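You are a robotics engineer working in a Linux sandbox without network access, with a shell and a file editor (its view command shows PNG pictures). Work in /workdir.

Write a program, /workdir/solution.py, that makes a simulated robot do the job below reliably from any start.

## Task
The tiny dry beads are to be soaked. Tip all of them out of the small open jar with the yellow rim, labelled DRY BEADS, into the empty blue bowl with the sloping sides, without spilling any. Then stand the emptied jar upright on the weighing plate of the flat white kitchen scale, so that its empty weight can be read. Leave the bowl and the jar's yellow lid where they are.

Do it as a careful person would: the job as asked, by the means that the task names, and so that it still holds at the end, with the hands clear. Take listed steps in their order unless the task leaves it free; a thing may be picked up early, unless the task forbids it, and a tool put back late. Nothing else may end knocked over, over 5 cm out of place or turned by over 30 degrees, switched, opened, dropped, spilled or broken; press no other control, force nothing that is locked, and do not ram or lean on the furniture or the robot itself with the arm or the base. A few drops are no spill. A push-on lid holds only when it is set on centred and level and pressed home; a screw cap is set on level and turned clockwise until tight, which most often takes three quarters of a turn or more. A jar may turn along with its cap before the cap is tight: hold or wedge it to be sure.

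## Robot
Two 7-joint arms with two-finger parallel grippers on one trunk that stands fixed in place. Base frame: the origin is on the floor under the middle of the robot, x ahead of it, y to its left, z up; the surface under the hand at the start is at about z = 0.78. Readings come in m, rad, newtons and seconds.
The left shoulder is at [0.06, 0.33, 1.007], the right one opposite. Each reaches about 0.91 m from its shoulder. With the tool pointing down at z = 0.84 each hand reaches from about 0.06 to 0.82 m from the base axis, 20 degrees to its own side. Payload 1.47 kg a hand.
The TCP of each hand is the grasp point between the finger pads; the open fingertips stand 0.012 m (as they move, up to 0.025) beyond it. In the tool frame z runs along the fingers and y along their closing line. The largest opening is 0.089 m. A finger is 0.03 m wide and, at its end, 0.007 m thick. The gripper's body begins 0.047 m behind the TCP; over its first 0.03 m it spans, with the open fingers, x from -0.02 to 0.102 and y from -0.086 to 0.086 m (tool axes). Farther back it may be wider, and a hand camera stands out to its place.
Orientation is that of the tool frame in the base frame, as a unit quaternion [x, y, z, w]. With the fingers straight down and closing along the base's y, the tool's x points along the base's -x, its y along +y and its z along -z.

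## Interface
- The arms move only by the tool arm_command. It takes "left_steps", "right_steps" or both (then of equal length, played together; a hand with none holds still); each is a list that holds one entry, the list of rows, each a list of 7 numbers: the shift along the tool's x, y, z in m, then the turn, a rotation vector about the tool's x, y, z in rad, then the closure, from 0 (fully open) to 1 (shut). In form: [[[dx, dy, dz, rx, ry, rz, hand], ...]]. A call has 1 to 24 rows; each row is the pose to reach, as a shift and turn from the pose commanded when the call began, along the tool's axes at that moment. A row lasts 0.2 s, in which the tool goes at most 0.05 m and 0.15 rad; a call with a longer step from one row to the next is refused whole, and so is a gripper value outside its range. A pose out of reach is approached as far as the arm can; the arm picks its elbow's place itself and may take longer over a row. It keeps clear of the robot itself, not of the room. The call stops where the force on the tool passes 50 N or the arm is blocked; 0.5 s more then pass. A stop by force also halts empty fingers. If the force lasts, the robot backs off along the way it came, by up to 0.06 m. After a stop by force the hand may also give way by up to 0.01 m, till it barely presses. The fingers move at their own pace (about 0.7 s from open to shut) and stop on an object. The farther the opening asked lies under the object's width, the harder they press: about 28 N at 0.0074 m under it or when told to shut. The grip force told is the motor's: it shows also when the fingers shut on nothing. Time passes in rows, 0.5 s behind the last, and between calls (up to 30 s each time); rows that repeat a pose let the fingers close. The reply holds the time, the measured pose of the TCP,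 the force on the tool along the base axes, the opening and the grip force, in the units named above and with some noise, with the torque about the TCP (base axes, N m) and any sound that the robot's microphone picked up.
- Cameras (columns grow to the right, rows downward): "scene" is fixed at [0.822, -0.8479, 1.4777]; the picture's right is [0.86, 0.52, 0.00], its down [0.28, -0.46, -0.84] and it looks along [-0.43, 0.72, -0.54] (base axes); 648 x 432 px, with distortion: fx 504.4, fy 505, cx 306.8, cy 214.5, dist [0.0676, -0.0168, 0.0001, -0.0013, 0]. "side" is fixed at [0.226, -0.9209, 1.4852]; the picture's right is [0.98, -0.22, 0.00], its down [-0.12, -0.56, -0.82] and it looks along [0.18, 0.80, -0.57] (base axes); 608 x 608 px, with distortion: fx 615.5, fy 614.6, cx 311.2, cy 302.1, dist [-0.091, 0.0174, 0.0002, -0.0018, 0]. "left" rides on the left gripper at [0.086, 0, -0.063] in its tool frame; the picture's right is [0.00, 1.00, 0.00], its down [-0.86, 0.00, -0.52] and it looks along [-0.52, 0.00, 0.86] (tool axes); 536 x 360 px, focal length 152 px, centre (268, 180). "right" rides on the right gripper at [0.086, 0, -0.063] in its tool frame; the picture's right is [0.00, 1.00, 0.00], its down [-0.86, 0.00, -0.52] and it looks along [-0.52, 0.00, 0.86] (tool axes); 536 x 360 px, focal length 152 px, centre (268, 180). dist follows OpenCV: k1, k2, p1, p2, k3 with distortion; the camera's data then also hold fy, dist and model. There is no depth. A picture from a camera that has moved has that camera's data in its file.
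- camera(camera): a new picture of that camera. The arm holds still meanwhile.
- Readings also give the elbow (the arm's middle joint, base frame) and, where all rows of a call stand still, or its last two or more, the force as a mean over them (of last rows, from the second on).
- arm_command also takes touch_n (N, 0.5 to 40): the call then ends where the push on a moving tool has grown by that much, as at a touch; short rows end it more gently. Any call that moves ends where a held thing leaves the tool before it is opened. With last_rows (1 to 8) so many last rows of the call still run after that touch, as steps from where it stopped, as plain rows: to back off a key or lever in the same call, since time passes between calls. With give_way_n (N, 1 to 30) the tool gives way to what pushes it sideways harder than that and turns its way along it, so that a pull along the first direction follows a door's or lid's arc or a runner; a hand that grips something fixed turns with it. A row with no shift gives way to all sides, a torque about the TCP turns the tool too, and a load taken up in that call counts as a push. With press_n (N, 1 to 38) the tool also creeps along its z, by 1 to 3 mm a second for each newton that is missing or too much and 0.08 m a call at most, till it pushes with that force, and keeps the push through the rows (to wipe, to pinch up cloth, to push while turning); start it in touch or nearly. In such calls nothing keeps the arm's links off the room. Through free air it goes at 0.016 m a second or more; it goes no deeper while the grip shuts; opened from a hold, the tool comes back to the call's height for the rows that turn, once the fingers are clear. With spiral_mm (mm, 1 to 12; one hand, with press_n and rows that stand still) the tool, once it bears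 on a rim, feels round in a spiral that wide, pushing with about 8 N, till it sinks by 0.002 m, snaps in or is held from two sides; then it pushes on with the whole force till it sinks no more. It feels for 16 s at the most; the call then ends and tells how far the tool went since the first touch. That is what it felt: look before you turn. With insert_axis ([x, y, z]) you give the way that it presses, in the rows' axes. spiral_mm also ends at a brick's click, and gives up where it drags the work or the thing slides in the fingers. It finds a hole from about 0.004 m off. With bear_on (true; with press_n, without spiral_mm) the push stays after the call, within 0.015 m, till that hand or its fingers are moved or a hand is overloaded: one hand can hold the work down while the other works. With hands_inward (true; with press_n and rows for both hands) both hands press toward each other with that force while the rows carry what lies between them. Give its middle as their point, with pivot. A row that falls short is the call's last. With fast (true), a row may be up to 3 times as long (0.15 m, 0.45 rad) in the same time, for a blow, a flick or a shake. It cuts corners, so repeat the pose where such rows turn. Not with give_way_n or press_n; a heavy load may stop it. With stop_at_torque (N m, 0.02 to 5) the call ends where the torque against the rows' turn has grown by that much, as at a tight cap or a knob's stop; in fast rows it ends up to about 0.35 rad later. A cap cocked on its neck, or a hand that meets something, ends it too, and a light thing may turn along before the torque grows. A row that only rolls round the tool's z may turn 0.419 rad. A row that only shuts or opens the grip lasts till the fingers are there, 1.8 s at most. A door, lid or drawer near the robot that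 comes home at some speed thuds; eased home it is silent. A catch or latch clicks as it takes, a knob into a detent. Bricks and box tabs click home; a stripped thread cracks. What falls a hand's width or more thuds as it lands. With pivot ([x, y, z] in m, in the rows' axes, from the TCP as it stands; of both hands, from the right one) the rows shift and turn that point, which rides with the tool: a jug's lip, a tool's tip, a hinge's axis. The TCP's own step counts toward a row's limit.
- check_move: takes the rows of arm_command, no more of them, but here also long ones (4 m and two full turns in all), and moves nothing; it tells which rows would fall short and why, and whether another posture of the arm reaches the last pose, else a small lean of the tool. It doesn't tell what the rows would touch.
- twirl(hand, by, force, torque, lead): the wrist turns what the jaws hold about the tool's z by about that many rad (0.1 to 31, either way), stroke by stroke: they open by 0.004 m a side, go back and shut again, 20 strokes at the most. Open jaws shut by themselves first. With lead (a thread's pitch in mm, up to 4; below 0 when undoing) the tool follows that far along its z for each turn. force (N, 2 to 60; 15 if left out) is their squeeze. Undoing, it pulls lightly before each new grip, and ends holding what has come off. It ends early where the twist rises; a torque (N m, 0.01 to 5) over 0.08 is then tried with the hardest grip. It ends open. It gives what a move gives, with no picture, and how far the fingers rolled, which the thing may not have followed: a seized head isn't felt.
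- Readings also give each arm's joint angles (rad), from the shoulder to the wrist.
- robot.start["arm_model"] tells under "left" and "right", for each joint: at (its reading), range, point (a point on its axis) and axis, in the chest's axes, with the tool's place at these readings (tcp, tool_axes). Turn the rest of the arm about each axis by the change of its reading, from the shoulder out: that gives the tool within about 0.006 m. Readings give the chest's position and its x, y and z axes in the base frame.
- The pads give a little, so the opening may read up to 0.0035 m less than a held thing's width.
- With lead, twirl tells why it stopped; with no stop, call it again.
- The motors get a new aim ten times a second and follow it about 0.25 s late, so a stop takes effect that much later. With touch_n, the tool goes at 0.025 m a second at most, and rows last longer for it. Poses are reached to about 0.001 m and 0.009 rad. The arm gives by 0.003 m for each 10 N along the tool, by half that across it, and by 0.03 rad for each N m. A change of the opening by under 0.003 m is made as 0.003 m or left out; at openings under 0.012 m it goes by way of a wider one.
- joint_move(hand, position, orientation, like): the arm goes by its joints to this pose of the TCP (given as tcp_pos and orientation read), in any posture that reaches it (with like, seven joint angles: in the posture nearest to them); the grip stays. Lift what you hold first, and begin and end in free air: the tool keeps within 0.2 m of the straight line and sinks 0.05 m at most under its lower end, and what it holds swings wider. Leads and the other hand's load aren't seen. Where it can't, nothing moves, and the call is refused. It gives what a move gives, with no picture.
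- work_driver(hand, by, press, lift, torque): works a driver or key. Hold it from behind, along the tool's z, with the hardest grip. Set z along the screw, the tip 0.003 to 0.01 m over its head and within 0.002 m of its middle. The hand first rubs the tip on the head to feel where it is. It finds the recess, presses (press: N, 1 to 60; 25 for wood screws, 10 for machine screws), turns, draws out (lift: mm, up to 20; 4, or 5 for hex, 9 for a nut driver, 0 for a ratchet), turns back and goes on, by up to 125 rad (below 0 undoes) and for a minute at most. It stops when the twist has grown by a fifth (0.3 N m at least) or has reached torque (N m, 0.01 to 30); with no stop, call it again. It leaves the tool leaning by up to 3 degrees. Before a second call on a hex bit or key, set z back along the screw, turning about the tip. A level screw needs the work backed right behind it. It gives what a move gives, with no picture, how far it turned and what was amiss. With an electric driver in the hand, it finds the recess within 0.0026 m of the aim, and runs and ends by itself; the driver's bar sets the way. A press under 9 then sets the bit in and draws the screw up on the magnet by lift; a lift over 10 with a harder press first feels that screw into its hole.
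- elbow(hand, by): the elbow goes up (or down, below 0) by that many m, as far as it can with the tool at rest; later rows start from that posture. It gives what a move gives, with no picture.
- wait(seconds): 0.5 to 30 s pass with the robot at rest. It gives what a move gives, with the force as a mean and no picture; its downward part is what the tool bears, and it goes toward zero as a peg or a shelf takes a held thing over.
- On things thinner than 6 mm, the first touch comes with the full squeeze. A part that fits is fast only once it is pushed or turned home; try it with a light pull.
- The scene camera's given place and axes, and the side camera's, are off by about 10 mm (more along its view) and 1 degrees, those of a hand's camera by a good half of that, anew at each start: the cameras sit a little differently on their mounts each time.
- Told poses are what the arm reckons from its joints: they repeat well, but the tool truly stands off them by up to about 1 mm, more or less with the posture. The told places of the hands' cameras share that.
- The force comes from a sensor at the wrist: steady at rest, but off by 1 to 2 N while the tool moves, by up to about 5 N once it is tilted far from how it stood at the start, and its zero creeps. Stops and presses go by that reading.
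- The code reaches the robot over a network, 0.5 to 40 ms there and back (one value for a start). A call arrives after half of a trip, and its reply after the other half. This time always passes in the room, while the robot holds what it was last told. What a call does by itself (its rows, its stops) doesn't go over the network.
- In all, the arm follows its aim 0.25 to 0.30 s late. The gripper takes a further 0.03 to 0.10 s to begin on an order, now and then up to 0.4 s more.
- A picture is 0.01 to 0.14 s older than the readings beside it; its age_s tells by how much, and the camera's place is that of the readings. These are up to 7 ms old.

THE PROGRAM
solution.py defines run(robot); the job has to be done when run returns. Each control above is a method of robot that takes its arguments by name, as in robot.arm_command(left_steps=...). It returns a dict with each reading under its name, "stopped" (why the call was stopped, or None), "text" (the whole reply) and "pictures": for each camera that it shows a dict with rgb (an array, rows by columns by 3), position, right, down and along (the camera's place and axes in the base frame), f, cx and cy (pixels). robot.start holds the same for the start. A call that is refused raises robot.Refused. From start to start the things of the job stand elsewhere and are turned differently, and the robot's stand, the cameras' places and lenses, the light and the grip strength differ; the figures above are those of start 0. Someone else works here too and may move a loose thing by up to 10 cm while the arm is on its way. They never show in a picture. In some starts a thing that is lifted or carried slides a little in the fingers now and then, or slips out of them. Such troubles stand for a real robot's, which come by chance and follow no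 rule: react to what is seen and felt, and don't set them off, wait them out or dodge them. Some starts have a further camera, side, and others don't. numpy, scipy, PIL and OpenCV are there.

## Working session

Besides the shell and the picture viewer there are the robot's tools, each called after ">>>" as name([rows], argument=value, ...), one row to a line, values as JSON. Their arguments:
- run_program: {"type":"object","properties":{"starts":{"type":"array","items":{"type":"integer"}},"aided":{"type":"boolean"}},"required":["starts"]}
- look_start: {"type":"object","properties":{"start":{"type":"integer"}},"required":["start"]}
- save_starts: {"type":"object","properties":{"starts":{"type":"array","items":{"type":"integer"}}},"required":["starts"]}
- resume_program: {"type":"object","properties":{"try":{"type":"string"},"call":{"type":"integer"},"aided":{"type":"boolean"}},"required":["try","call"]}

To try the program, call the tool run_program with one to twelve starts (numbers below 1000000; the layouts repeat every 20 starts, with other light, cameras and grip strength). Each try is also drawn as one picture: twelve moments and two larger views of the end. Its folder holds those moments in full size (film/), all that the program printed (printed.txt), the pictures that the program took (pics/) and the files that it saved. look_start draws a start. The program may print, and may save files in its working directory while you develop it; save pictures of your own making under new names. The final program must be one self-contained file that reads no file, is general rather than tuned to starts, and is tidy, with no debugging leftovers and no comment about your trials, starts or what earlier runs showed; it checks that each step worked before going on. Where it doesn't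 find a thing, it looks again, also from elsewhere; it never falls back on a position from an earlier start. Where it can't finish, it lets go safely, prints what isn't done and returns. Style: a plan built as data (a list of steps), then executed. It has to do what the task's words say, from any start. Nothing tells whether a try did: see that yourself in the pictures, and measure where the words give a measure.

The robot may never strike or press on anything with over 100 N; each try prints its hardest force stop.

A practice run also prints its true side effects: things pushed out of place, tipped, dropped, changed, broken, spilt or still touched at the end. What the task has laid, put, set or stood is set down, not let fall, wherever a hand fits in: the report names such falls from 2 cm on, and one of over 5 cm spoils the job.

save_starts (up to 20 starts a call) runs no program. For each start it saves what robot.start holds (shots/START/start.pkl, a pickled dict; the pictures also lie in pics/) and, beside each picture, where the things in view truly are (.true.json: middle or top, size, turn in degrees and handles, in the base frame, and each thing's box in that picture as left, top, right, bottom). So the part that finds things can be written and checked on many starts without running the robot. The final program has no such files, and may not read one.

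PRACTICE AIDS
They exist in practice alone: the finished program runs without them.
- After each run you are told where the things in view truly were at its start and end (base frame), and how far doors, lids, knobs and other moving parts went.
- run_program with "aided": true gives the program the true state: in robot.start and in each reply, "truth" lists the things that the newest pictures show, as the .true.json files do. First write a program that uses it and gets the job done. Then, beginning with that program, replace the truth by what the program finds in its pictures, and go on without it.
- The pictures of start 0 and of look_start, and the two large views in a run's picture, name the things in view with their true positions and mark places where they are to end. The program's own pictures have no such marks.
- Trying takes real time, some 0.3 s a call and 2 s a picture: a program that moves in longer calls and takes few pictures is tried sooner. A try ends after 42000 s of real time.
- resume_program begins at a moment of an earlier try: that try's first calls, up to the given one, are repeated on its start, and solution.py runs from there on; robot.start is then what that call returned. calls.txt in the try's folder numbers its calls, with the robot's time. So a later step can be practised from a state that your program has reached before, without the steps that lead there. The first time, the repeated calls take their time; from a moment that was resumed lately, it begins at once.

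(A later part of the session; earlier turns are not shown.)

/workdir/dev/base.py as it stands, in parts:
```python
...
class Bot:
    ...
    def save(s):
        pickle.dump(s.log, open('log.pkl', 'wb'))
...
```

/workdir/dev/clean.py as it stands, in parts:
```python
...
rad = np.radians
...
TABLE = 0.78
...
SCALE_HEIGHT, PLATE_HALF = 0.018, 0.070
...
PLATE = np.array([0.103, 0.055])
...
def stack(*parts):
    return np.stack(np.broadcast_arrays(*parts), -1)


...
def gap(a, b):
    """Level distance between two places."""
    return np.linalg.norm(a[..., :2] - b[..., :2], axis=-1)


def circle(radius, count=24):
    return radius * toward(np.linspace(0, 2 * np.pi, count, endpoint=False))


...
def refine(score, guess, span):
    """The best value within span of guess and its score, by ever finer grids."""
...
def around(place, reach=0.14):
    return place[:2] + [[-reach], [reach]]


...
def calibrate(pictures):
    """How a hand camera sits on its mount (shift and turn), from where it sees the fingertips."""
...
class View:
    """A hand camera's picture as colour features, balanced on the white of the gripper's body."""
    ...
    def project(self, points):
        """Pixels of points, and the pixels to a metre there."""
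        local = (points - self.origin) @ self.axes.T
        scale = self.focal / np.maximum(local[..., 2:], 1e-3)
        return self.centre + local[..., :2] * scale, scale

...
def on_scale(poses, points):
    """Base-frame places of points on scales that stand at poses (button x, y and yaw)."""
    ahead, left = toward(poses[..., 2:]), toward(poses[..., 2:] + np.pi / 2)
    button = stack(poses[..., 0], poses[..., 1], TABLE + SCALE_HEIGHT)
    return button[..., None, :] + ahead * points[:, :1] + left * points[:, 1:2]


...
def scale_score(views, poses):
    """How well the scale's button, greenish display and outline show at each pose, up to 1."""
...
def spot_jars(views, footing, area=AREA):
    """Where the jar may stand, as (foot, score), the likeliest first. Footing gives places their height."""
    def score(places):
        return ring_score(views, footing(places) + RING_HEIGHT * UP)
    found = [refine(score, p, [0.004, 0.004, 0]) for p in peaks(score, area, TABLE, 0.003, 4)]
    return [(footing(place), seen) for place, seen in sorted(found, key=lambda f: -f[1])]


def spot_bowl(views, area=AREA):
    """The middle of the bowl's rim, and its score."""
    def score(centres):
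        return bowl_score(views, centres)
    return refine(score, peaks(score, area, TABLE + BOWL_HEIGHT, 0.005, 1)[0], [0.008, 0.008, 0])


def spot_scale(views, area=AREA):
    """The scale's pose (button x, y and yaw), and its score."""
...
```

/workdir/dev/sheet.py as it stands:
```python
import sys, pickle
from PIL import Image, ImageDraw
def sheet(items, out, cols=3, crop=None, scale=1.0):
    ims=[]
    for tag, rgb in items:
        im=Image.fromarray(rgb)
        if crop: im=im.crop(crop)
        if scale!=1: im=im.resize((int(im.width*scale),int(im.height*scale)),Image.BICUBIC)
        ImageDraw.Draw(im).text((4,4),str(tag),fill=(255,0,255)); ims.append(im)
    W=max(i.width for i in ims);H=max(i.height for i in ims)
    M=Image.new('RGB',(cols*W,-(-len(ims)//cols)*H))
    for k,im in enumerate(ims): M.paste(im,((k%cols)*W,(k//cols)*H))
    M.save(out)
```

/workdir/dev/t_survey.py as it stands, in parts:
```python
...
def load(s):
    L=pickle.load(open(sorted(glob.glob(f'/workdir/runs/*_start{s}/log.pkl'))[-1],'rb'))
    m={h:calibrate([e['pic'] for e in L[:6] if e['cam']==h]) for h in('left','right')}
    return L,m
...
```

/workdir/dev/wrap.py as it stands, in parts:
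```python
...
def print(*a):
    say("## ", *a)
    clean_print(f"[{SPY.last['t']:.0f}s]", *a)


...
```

View /workdir/view/ends.png

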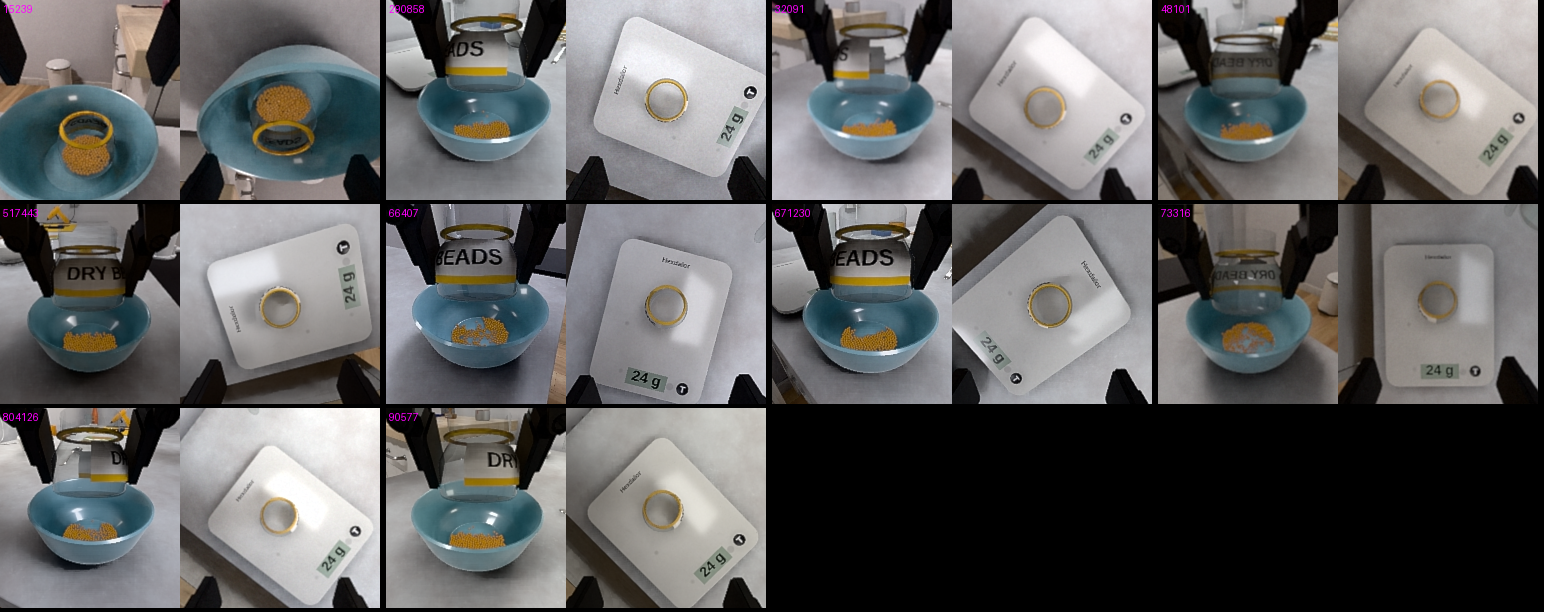

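```bash
cd /workdir && ls runs/021_start15239 && sed -n 25,75p runs/021_start15239/calls.txt | cut -c1-220; cat runs/021_start15239/printed.txt; ls runs/021_start15239/pics | grep png | tr '\n' ' '; echo; cat runs/021_start290858/printed.txt; ls runs/021_start290858/pics | grep png | tr '\n' ' '
```

```text
calls.txt
film
film.png
pics
printed.txt
solution.py
25 55.1 s elbow
26 55.1 s camera
27 57.5 s arm_command
28 57.5 s camera
29 60.1 s arm_command
30 60.2 s camera
31 62.7 s arm_command
32 63.9 s arm_command
33 64.9 s arm_command
34 68.8 s arm_command
35 72.9 s arm_command
36 74.1 s arm_command
37 75.0 s arm_command
38 77.7 s arm_command
39 80.2 s arm_command
40 82.6 s arm_command
41 82.6 s camera
42 86.6 s arm_command
43 86.6 s camera
44 90.6 s arm_command
45 90.6 s camera
46 94.0 s arm_command
47 96.4 s arm_command
48 96.4 s camera
49 99.6 s arm_command
50 99.6 s camera
51 103.0 s arm_command
52 103.0 s camera
53 108.9 s arm_command
54 109.9 s elbow
55 110.0 s camera
56 115.8 s arm_command
57 119.1 s arm_command
58 123.1 s arm_command
59 124.1 s elbow
60 124.1 s camera
61 127.2 s arm_command
62 127.2 s camera
63 129.0 s arm_command
64 129.0 s camera
65 130.7 s arm_command
66 132.1 s arm_command
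67 136.1 s arm_command
68 139.9 s arm_command
69 139.9 s camera
70 143.1 s arm_command
71 143.1 s camera
72 146.3 s arm_command
73 146.4 s camera
74 150.3 s arm_command
75 151.4 s elbow
Could not tip the beads into the bowl: the jar left the fingers.
Could not pick up the jar: the hand met something beside the jar.
Could not pick up the jar: the hand met something beside the jar.
Could not pick up the jar: the hand met something beside the jar.
Could not pick up the jar: the hand met something beside the jar.
Could not pick up the jar: the hand met something beside the jar.
Could not pick up the jar: the hand met something beside the jar.
Could not pick up the jar: the hand met something beside the jar.
Not done: tipping all the beads into the bowl, standing the jar on the scale.
000_left.png 000_right.png 000_scene.png 000_side.png 008_right.png 010_right.png 013_right.png 018_left.png 021_left.png 023_left.png 027_right.png 034_left.png 036_left.png 039_left.png 053_right.png 056_right.png 058_right.png 062_left.png 065_left.png 067_left.png 071_left.png 078_right.png 080_right.png 082_right.png 089_right.png 091_right.png 093_right.png 098_left.png 100_left.png 103_left.png 106_left.png 112_right.png 115_right.png 117_right.png 124_right.png 126_right.png 128_right.png 133_left.png 135_left.png 137_left.png 140_left.png 146_right.png 148_right.png 150_right.png 156_right.png 158_right.png 160_right.png 165_left.png 167_left.png 169_left.png 172_left.png 177_right.png 180_right.png 182_right.png 187_right.png 189_right.png 192_right.png 196_left.png 198_left.png 200_left.png 204_left.png 209_right.png 212_right.png 214_right.png 219_right.png 221_right.png 224_right.png 228_left.png 230_left.png 232_left.png 234_left.png 240_right.png 242_right.png 244_right.png 250_right.png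 252_right.png 254_right.png 258_left.png 260_left.png 263_left.png 265_left.png 270_right.png 272_right.png 274_right.png 
Could not confirm that the empty jar stands on the scale: the jar does not stand on the weighing plate.
Done: the beads are in the bowl, and the empty jar stands on the scale.
000_left.png 000_right.png 000_scene.png 000_side.png 008_right.png 010_right.png 013_right.png 018_left.png 020_left.png 023_left.png 028_right.png 031_right.png 033_right.png 035_right.png 046_right.png 048_right.png 058_right.png 063_right.png 069_right.png 075_right.png 078_right.png 081_right.png 083_right.png 088_left.png 091_left.png 093_left.png 096_left.png 098_left.png 100_left.png 102_left.png 108_left.png 114_left.png 119_left.png 
```

```bash
cd /workdir && cat dev/ends.py dev/show.py dev/wrap.py dev/inject.py; cat runs/021_start290858/pics/075_right.json
```

```text
"""ends.py RUNPREFIX... : per try, the hand picture of the bowl after the pour, and the last one (jar on the scale)"""
import sys,glob,json,numpy as np
from PIL import Image, ImageDraw
tiles=[]
for d in sorted(sum((glob.glob(f'/workdir/runs/{p}_start*') for p in sys.argv[1:]),[])):
    F=sorted(glob.glob(d+'/pics/*.png')); bowl=F[0]
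    for f in F:
        try: j=json.load(open(f[:-4]+'.json'))
        except OSError: continue
        a=np.asarray(Image.open(f).convert('RGB')).astype(float)
        if a.shape[:2]!=(360,536): continue
        c=a[135:200,230:306]; blue=((np.minimum(c[...,1],c[...,2])-c[...,0])/(c.mean(-1)+20)>0.15).mean()
        if blue>0.3 and -0.5<j['along'][2]<-0.3 or (blue>0.3 and abs(j['along'][2]+0.6)<0.15): bowl=f
    t=Image.new('RGB',(380,200)); t.paste(Image.open(bowl).crop((178,90,358,290)).rotate(180),(0,0)); t.paste(Image.open(F[-1]).crop((168,50,368,250)),(180,0))
    ImageDraw.Draw(t).text((3,3),d.split('start')[1],fill=(255,0,255)); tiles.append(t)
cols=4; M=Image.new('RGB',(cols*386,-(-len(tiles)//cols)*204))
for k,t in enumerate(tiles): M.paste(t,(k%cols*386,k//cols*204))
M.save('/workdir/view/ends.png')
"""show.py RUN idx,idx,... [cols] [scale] [crop]"""
import sys, pickle, glob
sys.path.insert(0,'/workdir/dev')
from sheet import sheet
items=[]
for spec in sys.argv[1].split('+'):
    run,idx=spec.split(':')
    L=pickle.load(open(sorted(glob.glob(f'/workdir/runs/*_start{run}/log.pkl'))[-1],'rb'))
    for k in idx.split(','):
        e=L[int(k)]; items.append((f"{run}:{k} {e['tag']}",e['pic']['rgb']))
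cols=int(sys.argv[2]) if len(sys.argv)>2 else 3
scale=float(sys.argv[3]) if len(sys.argv)>3 else 1
crop=tuple(map(int,sys.argv[4].split(','))) if len(sys.argv)>4 else None
sheet(items,'/workdir/view/s.png',cols,crop,scale)


# ================= development wrapper: logs only, never feeds the program =================
import pickle, sys, time, traceback
np.set_printoptions(precision=3, suppress=True, linewidth=200)
TRACE = []


def say(*parts):
    TRACE.append(" ".join(str(p) for p in parts))


def callers():
    names = [f.name for f in traceback.extract_stack()[:-2]]
    known = set(dir(Job)) | {"fly", "rise", "park"}
    return "/".join(n for n in names if n in known and not n.startswith("_"))


class Spy:
    def __init__(self, robot):
        self.r, self.Refused, self.log, self.T, self.count = robot, robot.Refused, [], {}, 0
        self.start = {k: v for k, v in robot.start.items() if k != "truth"}
        self.last, self.rel = self.start, None
        self.seen(robot.start)

    def seen(self, r):
        for t in r.get("truth", []):
            o = self.T.get(t["name"])
            if o and "centre" in t and np.linalg.norm(np.subtract(o["centre"], t["centre"])) > 0.004:
                held = any(abs(x[h + "_gripper_width"] - 0.055) < 0.005 for h in ("left", "right") for x in (self.last, r) if h + "_gripper_width" in x)
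                if t["name"] != "dry beads jar" or not held:
                    say("!! MOVED", t["name"], o["centre"], t["centre"], "tilt", t.get("tilt"))
            self.T[t["name"]] = t

    def __getattr__(self, name):
        def call(**kw):
            self.count += 1
            where = callers()
            try:
                r = getattr(self.r, name)(**kw)
            except self.Refused as e:
                say("!! REFUSED", name, where, e)
                raise
            self.seen(r)
            if name == "camera":
                self.log.append(dict(tag=where, call=self.count, cam=kw["camera"], pic=r["pictures"][kw["camera"]], truth=dict(self.T),
                                     last={k: v for k, v in self.last.items() if k not in ("pictures", "truth")}))
                say(f"{self.count:3d}        PIC {len(self.log) - 1} {kw['camera']} {where}")
            elif name == "check_move":
                say(f"{self.count:3d}        check {where}:", r["text"].replace("\n", " | ")[:300])
            else:
                self.last = r
                h = kw.get("hand") or ("left" if "left_steps" in kw else "right" if "right_steps" in kw else self.h)
                self.h = h
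                arm = Arm(self, h, 1 if h == "left" else -1); arm.reading = r
                p = arm.pose(); j = self.T.get("dry beads jar"); note = ""
                if j and abs(r[h + "_gripper_width"] - 0.055) < 0.005:
                    note = f"rel {1000 * arm.orientation().T @ (np.array(j['centre']) - p[:3])} tilt {j['tilt']}"
                extra = [l for l in r["text"].split("\n") if not l.startswith(("t:", "left_", "right_", "chest", "left joints", "right joints", "stopped"))]
                say(f"{self.count:3d} {r['t']:6.1f} {h[0]} {name if name != 'arm_command' else ''} {where}: {p[:3]} hd {np.degrees(p[3]):.0f} ln {np.degrees(p[4]):.0f} w {r[h + '_gripper_width']} ease {float(arm.ease(p)):.2f}",
                    note, "STOP " + r["stopped"] if r["stopped"] else "", *extra)
            return {k: v for k, v in r.items() if k != "truth"}
        return call


def watched(function, show):
    def inner(*a, **k):
        out = function(*a, **k)
        say("            ", function.__name__, show(out))
        return out
    inner.__name__ = function.__name__
    return inner


def error(name, place):
    t = SPY.T.get(name)
    return "" if not t else f"err {1000 * (place[:2] - np.array(t.get('centre', t.get('top')))[:2])}"


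spot_bowl = watched(spot_bowl, lambda o: f"{o[0]} {o[1]:.2f} {error('soaking bowl', o[0])}")
spot_scale = watched(spot_scale, lambda o: f"{o[0]} {o[1]:.2f} {error('kitchen scale pan', on_scale(o[0], PLATE[None])[0])}")
bead_share = watched(bead_share, lambda o: f"{o:.3f}")
spot_jars = watched(spot_jars, lambda o: (f"{o[0][0]} " + error("dry beads jar", o[0][0]) if o else "") + " scores " + " ".join(f"{f[1]:.2f}" for f in o[:4]))
Job.plan = watched(Job.plan, lambda o: [(s.what[:12], s.arguments[0].name[0] if s.arguments else "") for s in o])
clean_run, clean_print = run, print


def print(*a):
    say("## ", *a)
    clean_print(f"[{SPY.last['t']:.0f}s]", *a)


def run(robot):
    global SPY
    SPY = Spy(robot)
    try:
        clean_run(SPY)
    except Exception:
        say(traceback.format_exc())
        clean_print(traceback.format_exc()[-600:])
    open("trace.txt", "w").write("\n".join(TRACE) + "\n")
    pickle.dump(SPY.log, open("log.pkl", "wb"))


# ================= fault injection (development only) =================
import os, re
CASES = ["jar_after_survey", "jar_after_look1", "jar_after_look3", "bowl", "scale", "bump", "mid_pour", "survey_fails"]
FIRED = []


def case():
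    for k in range(1000):
        try:
            os.close(os.open(f"/tmp/inject_{k}", os.O_CREAT | os.O_EXCL))
            return CASES[k % len(CASES)]
        except FileExistsError:
            pass


def once(name):
    if CASE == name and not FIRED:
        FIRED.append(name)
        print("INJECT", name)
        return True


def patch(owner, name):
    def deco(f):
        old = getattr(owner, name)
        def new(*a, **k):
            return f(old, *a, **k)
        new.__name__ = name
        setattr(owner, name, new)
    return deco


@patch(Job, "pick_up")
def _(old, self, arm, *a):
    if once("jar_after_survey"):
        self.jar = self.jar + [0.06, -0.075, 0]
    if once("bowl"):
        self.bowl = self.bowl + 0.07 * unit((self.jar - self.bowl) * [1, 1, 0])
    if once("scale"):
        self.scale = self.scale + [-0.05, -0.05, 0.2]
    return old(self, arm, *a)


@patch(Job, "see_jar")
def _(old, self, view, place, reach):
    foot, score = old(self, view, place, reach)
    if reach == 0.14 and once("jar_after_look1"):
        FIRED.append(foot + [0.0, 0.012, 0])
        return foot + [0.0, 0.012, 0], score
    return foot, score


@patch(Job, "close_in")
def _(old, self, arm, heading):
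    ok = old(self, arm, heading)
    if ok and once("jar_after_look3"):
        self.jar = self.jar - 0.06 * toward(heading)
        arm.move([grip_pose(self.jar, heading, self.lean, 0.05)])
    return ok


@patch(Arm, "move")
def _(old, self, keys, step=0.045, turn=0.13, touch=None):
    if turn == 0.09 and "weigh" in callers() and once("bump"):
        old(self, keys[:len(keys) // 3], step, turn)
        raise Hitch("pretended bump")
    if turn == 0.05 and once("mid_pour"):
        raise Hitch("pretended stop")
    return old(self, keys, step, turn, touch)


@patch(Job, "take_stock")
def _(old, self, pictures):
    return "pretended thing" if once("survey_fails") else old(self, pictures)


logged_run = run


def run(robot):
    global CASE
    CASE = case()
    logged_run(robot)
{"position": [0.7548, 0.0486, 1.0288], "right": [0.9237, -0.3832, 0.0025], "down": [-0.3831, -0.9234, 0.0267], "along": [-0.008, -0.0257, -0.9996], "f": 152.2, "cx": 268.0, "cy": 180.0, "age_s": 0.026}
```

```bash
cd /workdir && cat > dev/t_check.py <<'EOF'
import sys, json, numpy as np
sys.path.insert(0,'/workdir/dev')
from clean import *
from PIL import Image
np.set_printoptions(precision=3, suppress=True)
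def pic(d,n):
    j=json.load(open(f'{d}/pics/{n}.json')); p={k:np.array(v) if isinstance(v,list) else v for k,v in j.items()}
    p['rgb']=np.asarray(Image.open(f'{d}/pics/{n}.png').convert('RGB')); return p
if __name__=="__main__":
    d='/workdir/runs/021_start290858'
    R=[pic(d,n+'_right') for n in ('008','010','013')]; L=[pic(d,n+'_left') for n in ('018','020','023')]
    mr,ml=calibrate(R),calibrate(L)
    views=[View(p,mr) for p in R]+[View(p,ml) for p in L]
    scale,s=spot_scale(views); print('survey',scale,s,on_scale(scale,PLATE[None]))
    for n,m in (('063_right',mr),('069_right',mr),('075_right',mr),('114_left',ml),('119_left',ml)):
        v=View(pic(d,n),m); sc,s=spot_scale([v],around(scale)); print(n,sc,round(s,2),on_scale(sc,PLATE[None]),'score of survey pose',scale_score([v],scale[None]), refine(lambda p:scale_score([v],p),scale,[0.008,0.008,rad(4)]))
        print('   jar',spot_jars([v],lambda p:stack(p[...,0],p[...,1],TABLE+SCALE_HEIGHT),around(on_scale(scale,PLATE[None])[0],0.03))[0])
EOF
python3 dev/t_check.py
python3 - <<'EOF'
import sys; sys.path.insert(0,'/workdir/dev')
from PIL import Image
d='/workdir/runs/021_start15239/pics/'
fs=['071_left','078_right','080_right','082_right']
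M=Image.new('RGB',(1600,1100))
for k,f in enumerate(fs):
    M.paste(Image.open(d+f+'.png').resize((800,540),Image.LANCZOS),(k%2*800,k//2*550))
M.save('/workdir/view/s.png')
EOF
```

```text
survey [ 0.666  0.021 -0.001] 0.8243039967720969 [[0.769 0.076 0.798]]
063_right [ 0.658  0.023 -0.01 ] 0.81 [[0.761 0.076 0.798]] score of survey pose [0.35] (array([ 0.658,  0.023, -0.01 ]), np.float64(0.8116856416066488))
   jar (array([0.746, 0.097, 0.798]), np.float64(0.0025664002168923616))
069_right [ 0.772  0.098 -2.435] 0.26 [[ 0.73  -0.01   0.798]] score of survey pose [0.054] (array([0.658, 0.02 , 0.009]), np.float64(0.16354724764823914))
   jar (array([0.768, 0.076, 0.798]), np.float64(0.8737704157829285))
075_right [0.667 0.091 0.057] 0.31 [[0.767 0.151 0.798]] score of survey pose [0.444] (array([ 0.664,  0.023, -0.007]), np.float64(0.46276519695917767))
   jar (array([0.774, 0.076, 0.798]), np.float64(0.7958550453186035))
114_left [ 0.742  0.081 -1.862] 0.23 [[ 0.766 -0.034  0.798]] score of survey pose [0.263] (array([ 0.666,  0.02 , -0.013]), np.float64(0.2777550121148427))
   jar (array([0.769, 0.078, 0.798]), np.float64(0.8911601901054382))
119_left [0.664 0.019 0.   ] 0.83 [[0.767 0.074 0.798]] score of survey pose [0.792] (array([0.664, 0.019, 0.   ]), np.float64(0.8269888162612915))
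   jar (array([0.77 , 0.077, 0.798]), np.float64(0.8537672162055969))
```

View /workdir/view/s.png

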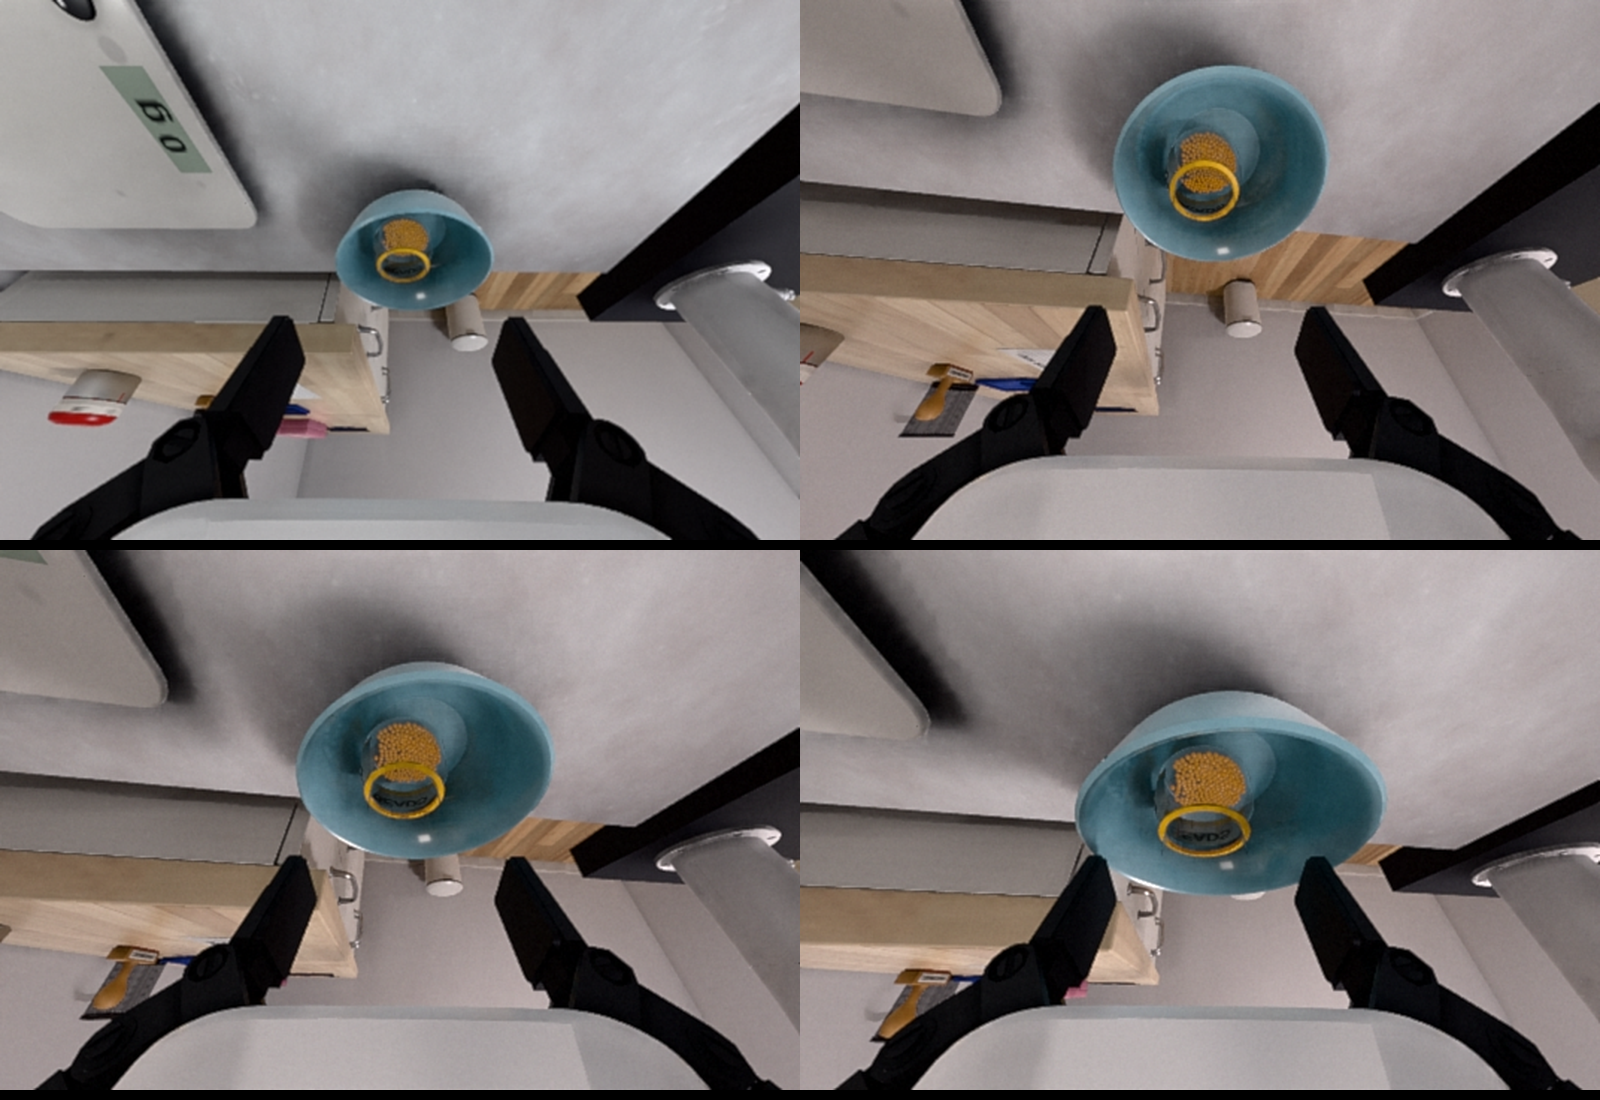

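```bash
cd /workdir && cat > dev/t_bowl.py <<'EOF'
import sys; sys.path.insert(0,'/workdir/dev')
from t_check import *
from PIL import ImageDraw
d='/workdir/runs/021_start15239'
R=[pic(d,n+'_right') for n in ('008','010','013')]; L=[pic(d,n+'_left') for n in ('018','021','023')]
mr,ml=calibrate(R),calibrate(L)
M=Image.new('RGB',(1600,1100)); Z=5
for k,(n,m) in enumerate((('071_left',ml),('078_right',mr),('080_right',mr),('082_right',mr))):
    p=pic(d,n); v=View(p,m); b,s=spot_bowl([v]); 
    f,sj=spot_jars([v],lambda q:stack(q[...,0],q[...,1],TABLE+0.006),around(b,0.05))[0]
    print(n,b,s,'jar',f,sj,gap(f,b))
    c=v.project(b)[0]; Z=5 if k<2 else 3.5
    x0,y0=c[0]-400/Z,c[1]-275/Z
    im=Image.fromarray(p['rgb']).transform((800,550),Image.EXTENT,(x0+.5,y0+.5,x0+.5+800/Z,y0+.5+550/Z),Image.BICUBIC); D=ImageDraw.Draw(im)
    for r,h,col in ((0.066,0.059,'red'),(0.033,0.006,'magenta'),(0.048,0.025,'lime'),(0.057,0.04,'orange')):
        for q in (v.project(np.array([b[0],b[1],TABLE+h])+circle(r,48))[0]-[x0,y0])*Z: D.ellipse([q[0]-1.5,q[1]-1.5,q[0]+1.5,q[1]+1.5],fill=col)
    M.paste(im,(k%2*800,k//2*550))
M.save('/workdir/view/s.png')
EOF
python3 dev/t_bowl.py
```

```text
071_left [0.551 0.176 0.839] 0.750427782535553 jar [0.56  0.183 0.786] 0.8791875243186951 0.011374923687167767
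078_right [0.552 0.176 0.839] 0.7642414569854736 jar [0.561 0.183 0.786] 0.8705900311470032 0.010606929076997012
080_right [0.552 0.175 0.839] 0.7920631170272827 jar [0.56  0.183 0.786] 0.9547517895698547 0.011289437049246037
082_right [0.551 0.175 0.839] 0.6166956424713135 jar [0.56  0.182 0.786] 0.96457439661026 0.012302325886685747
```

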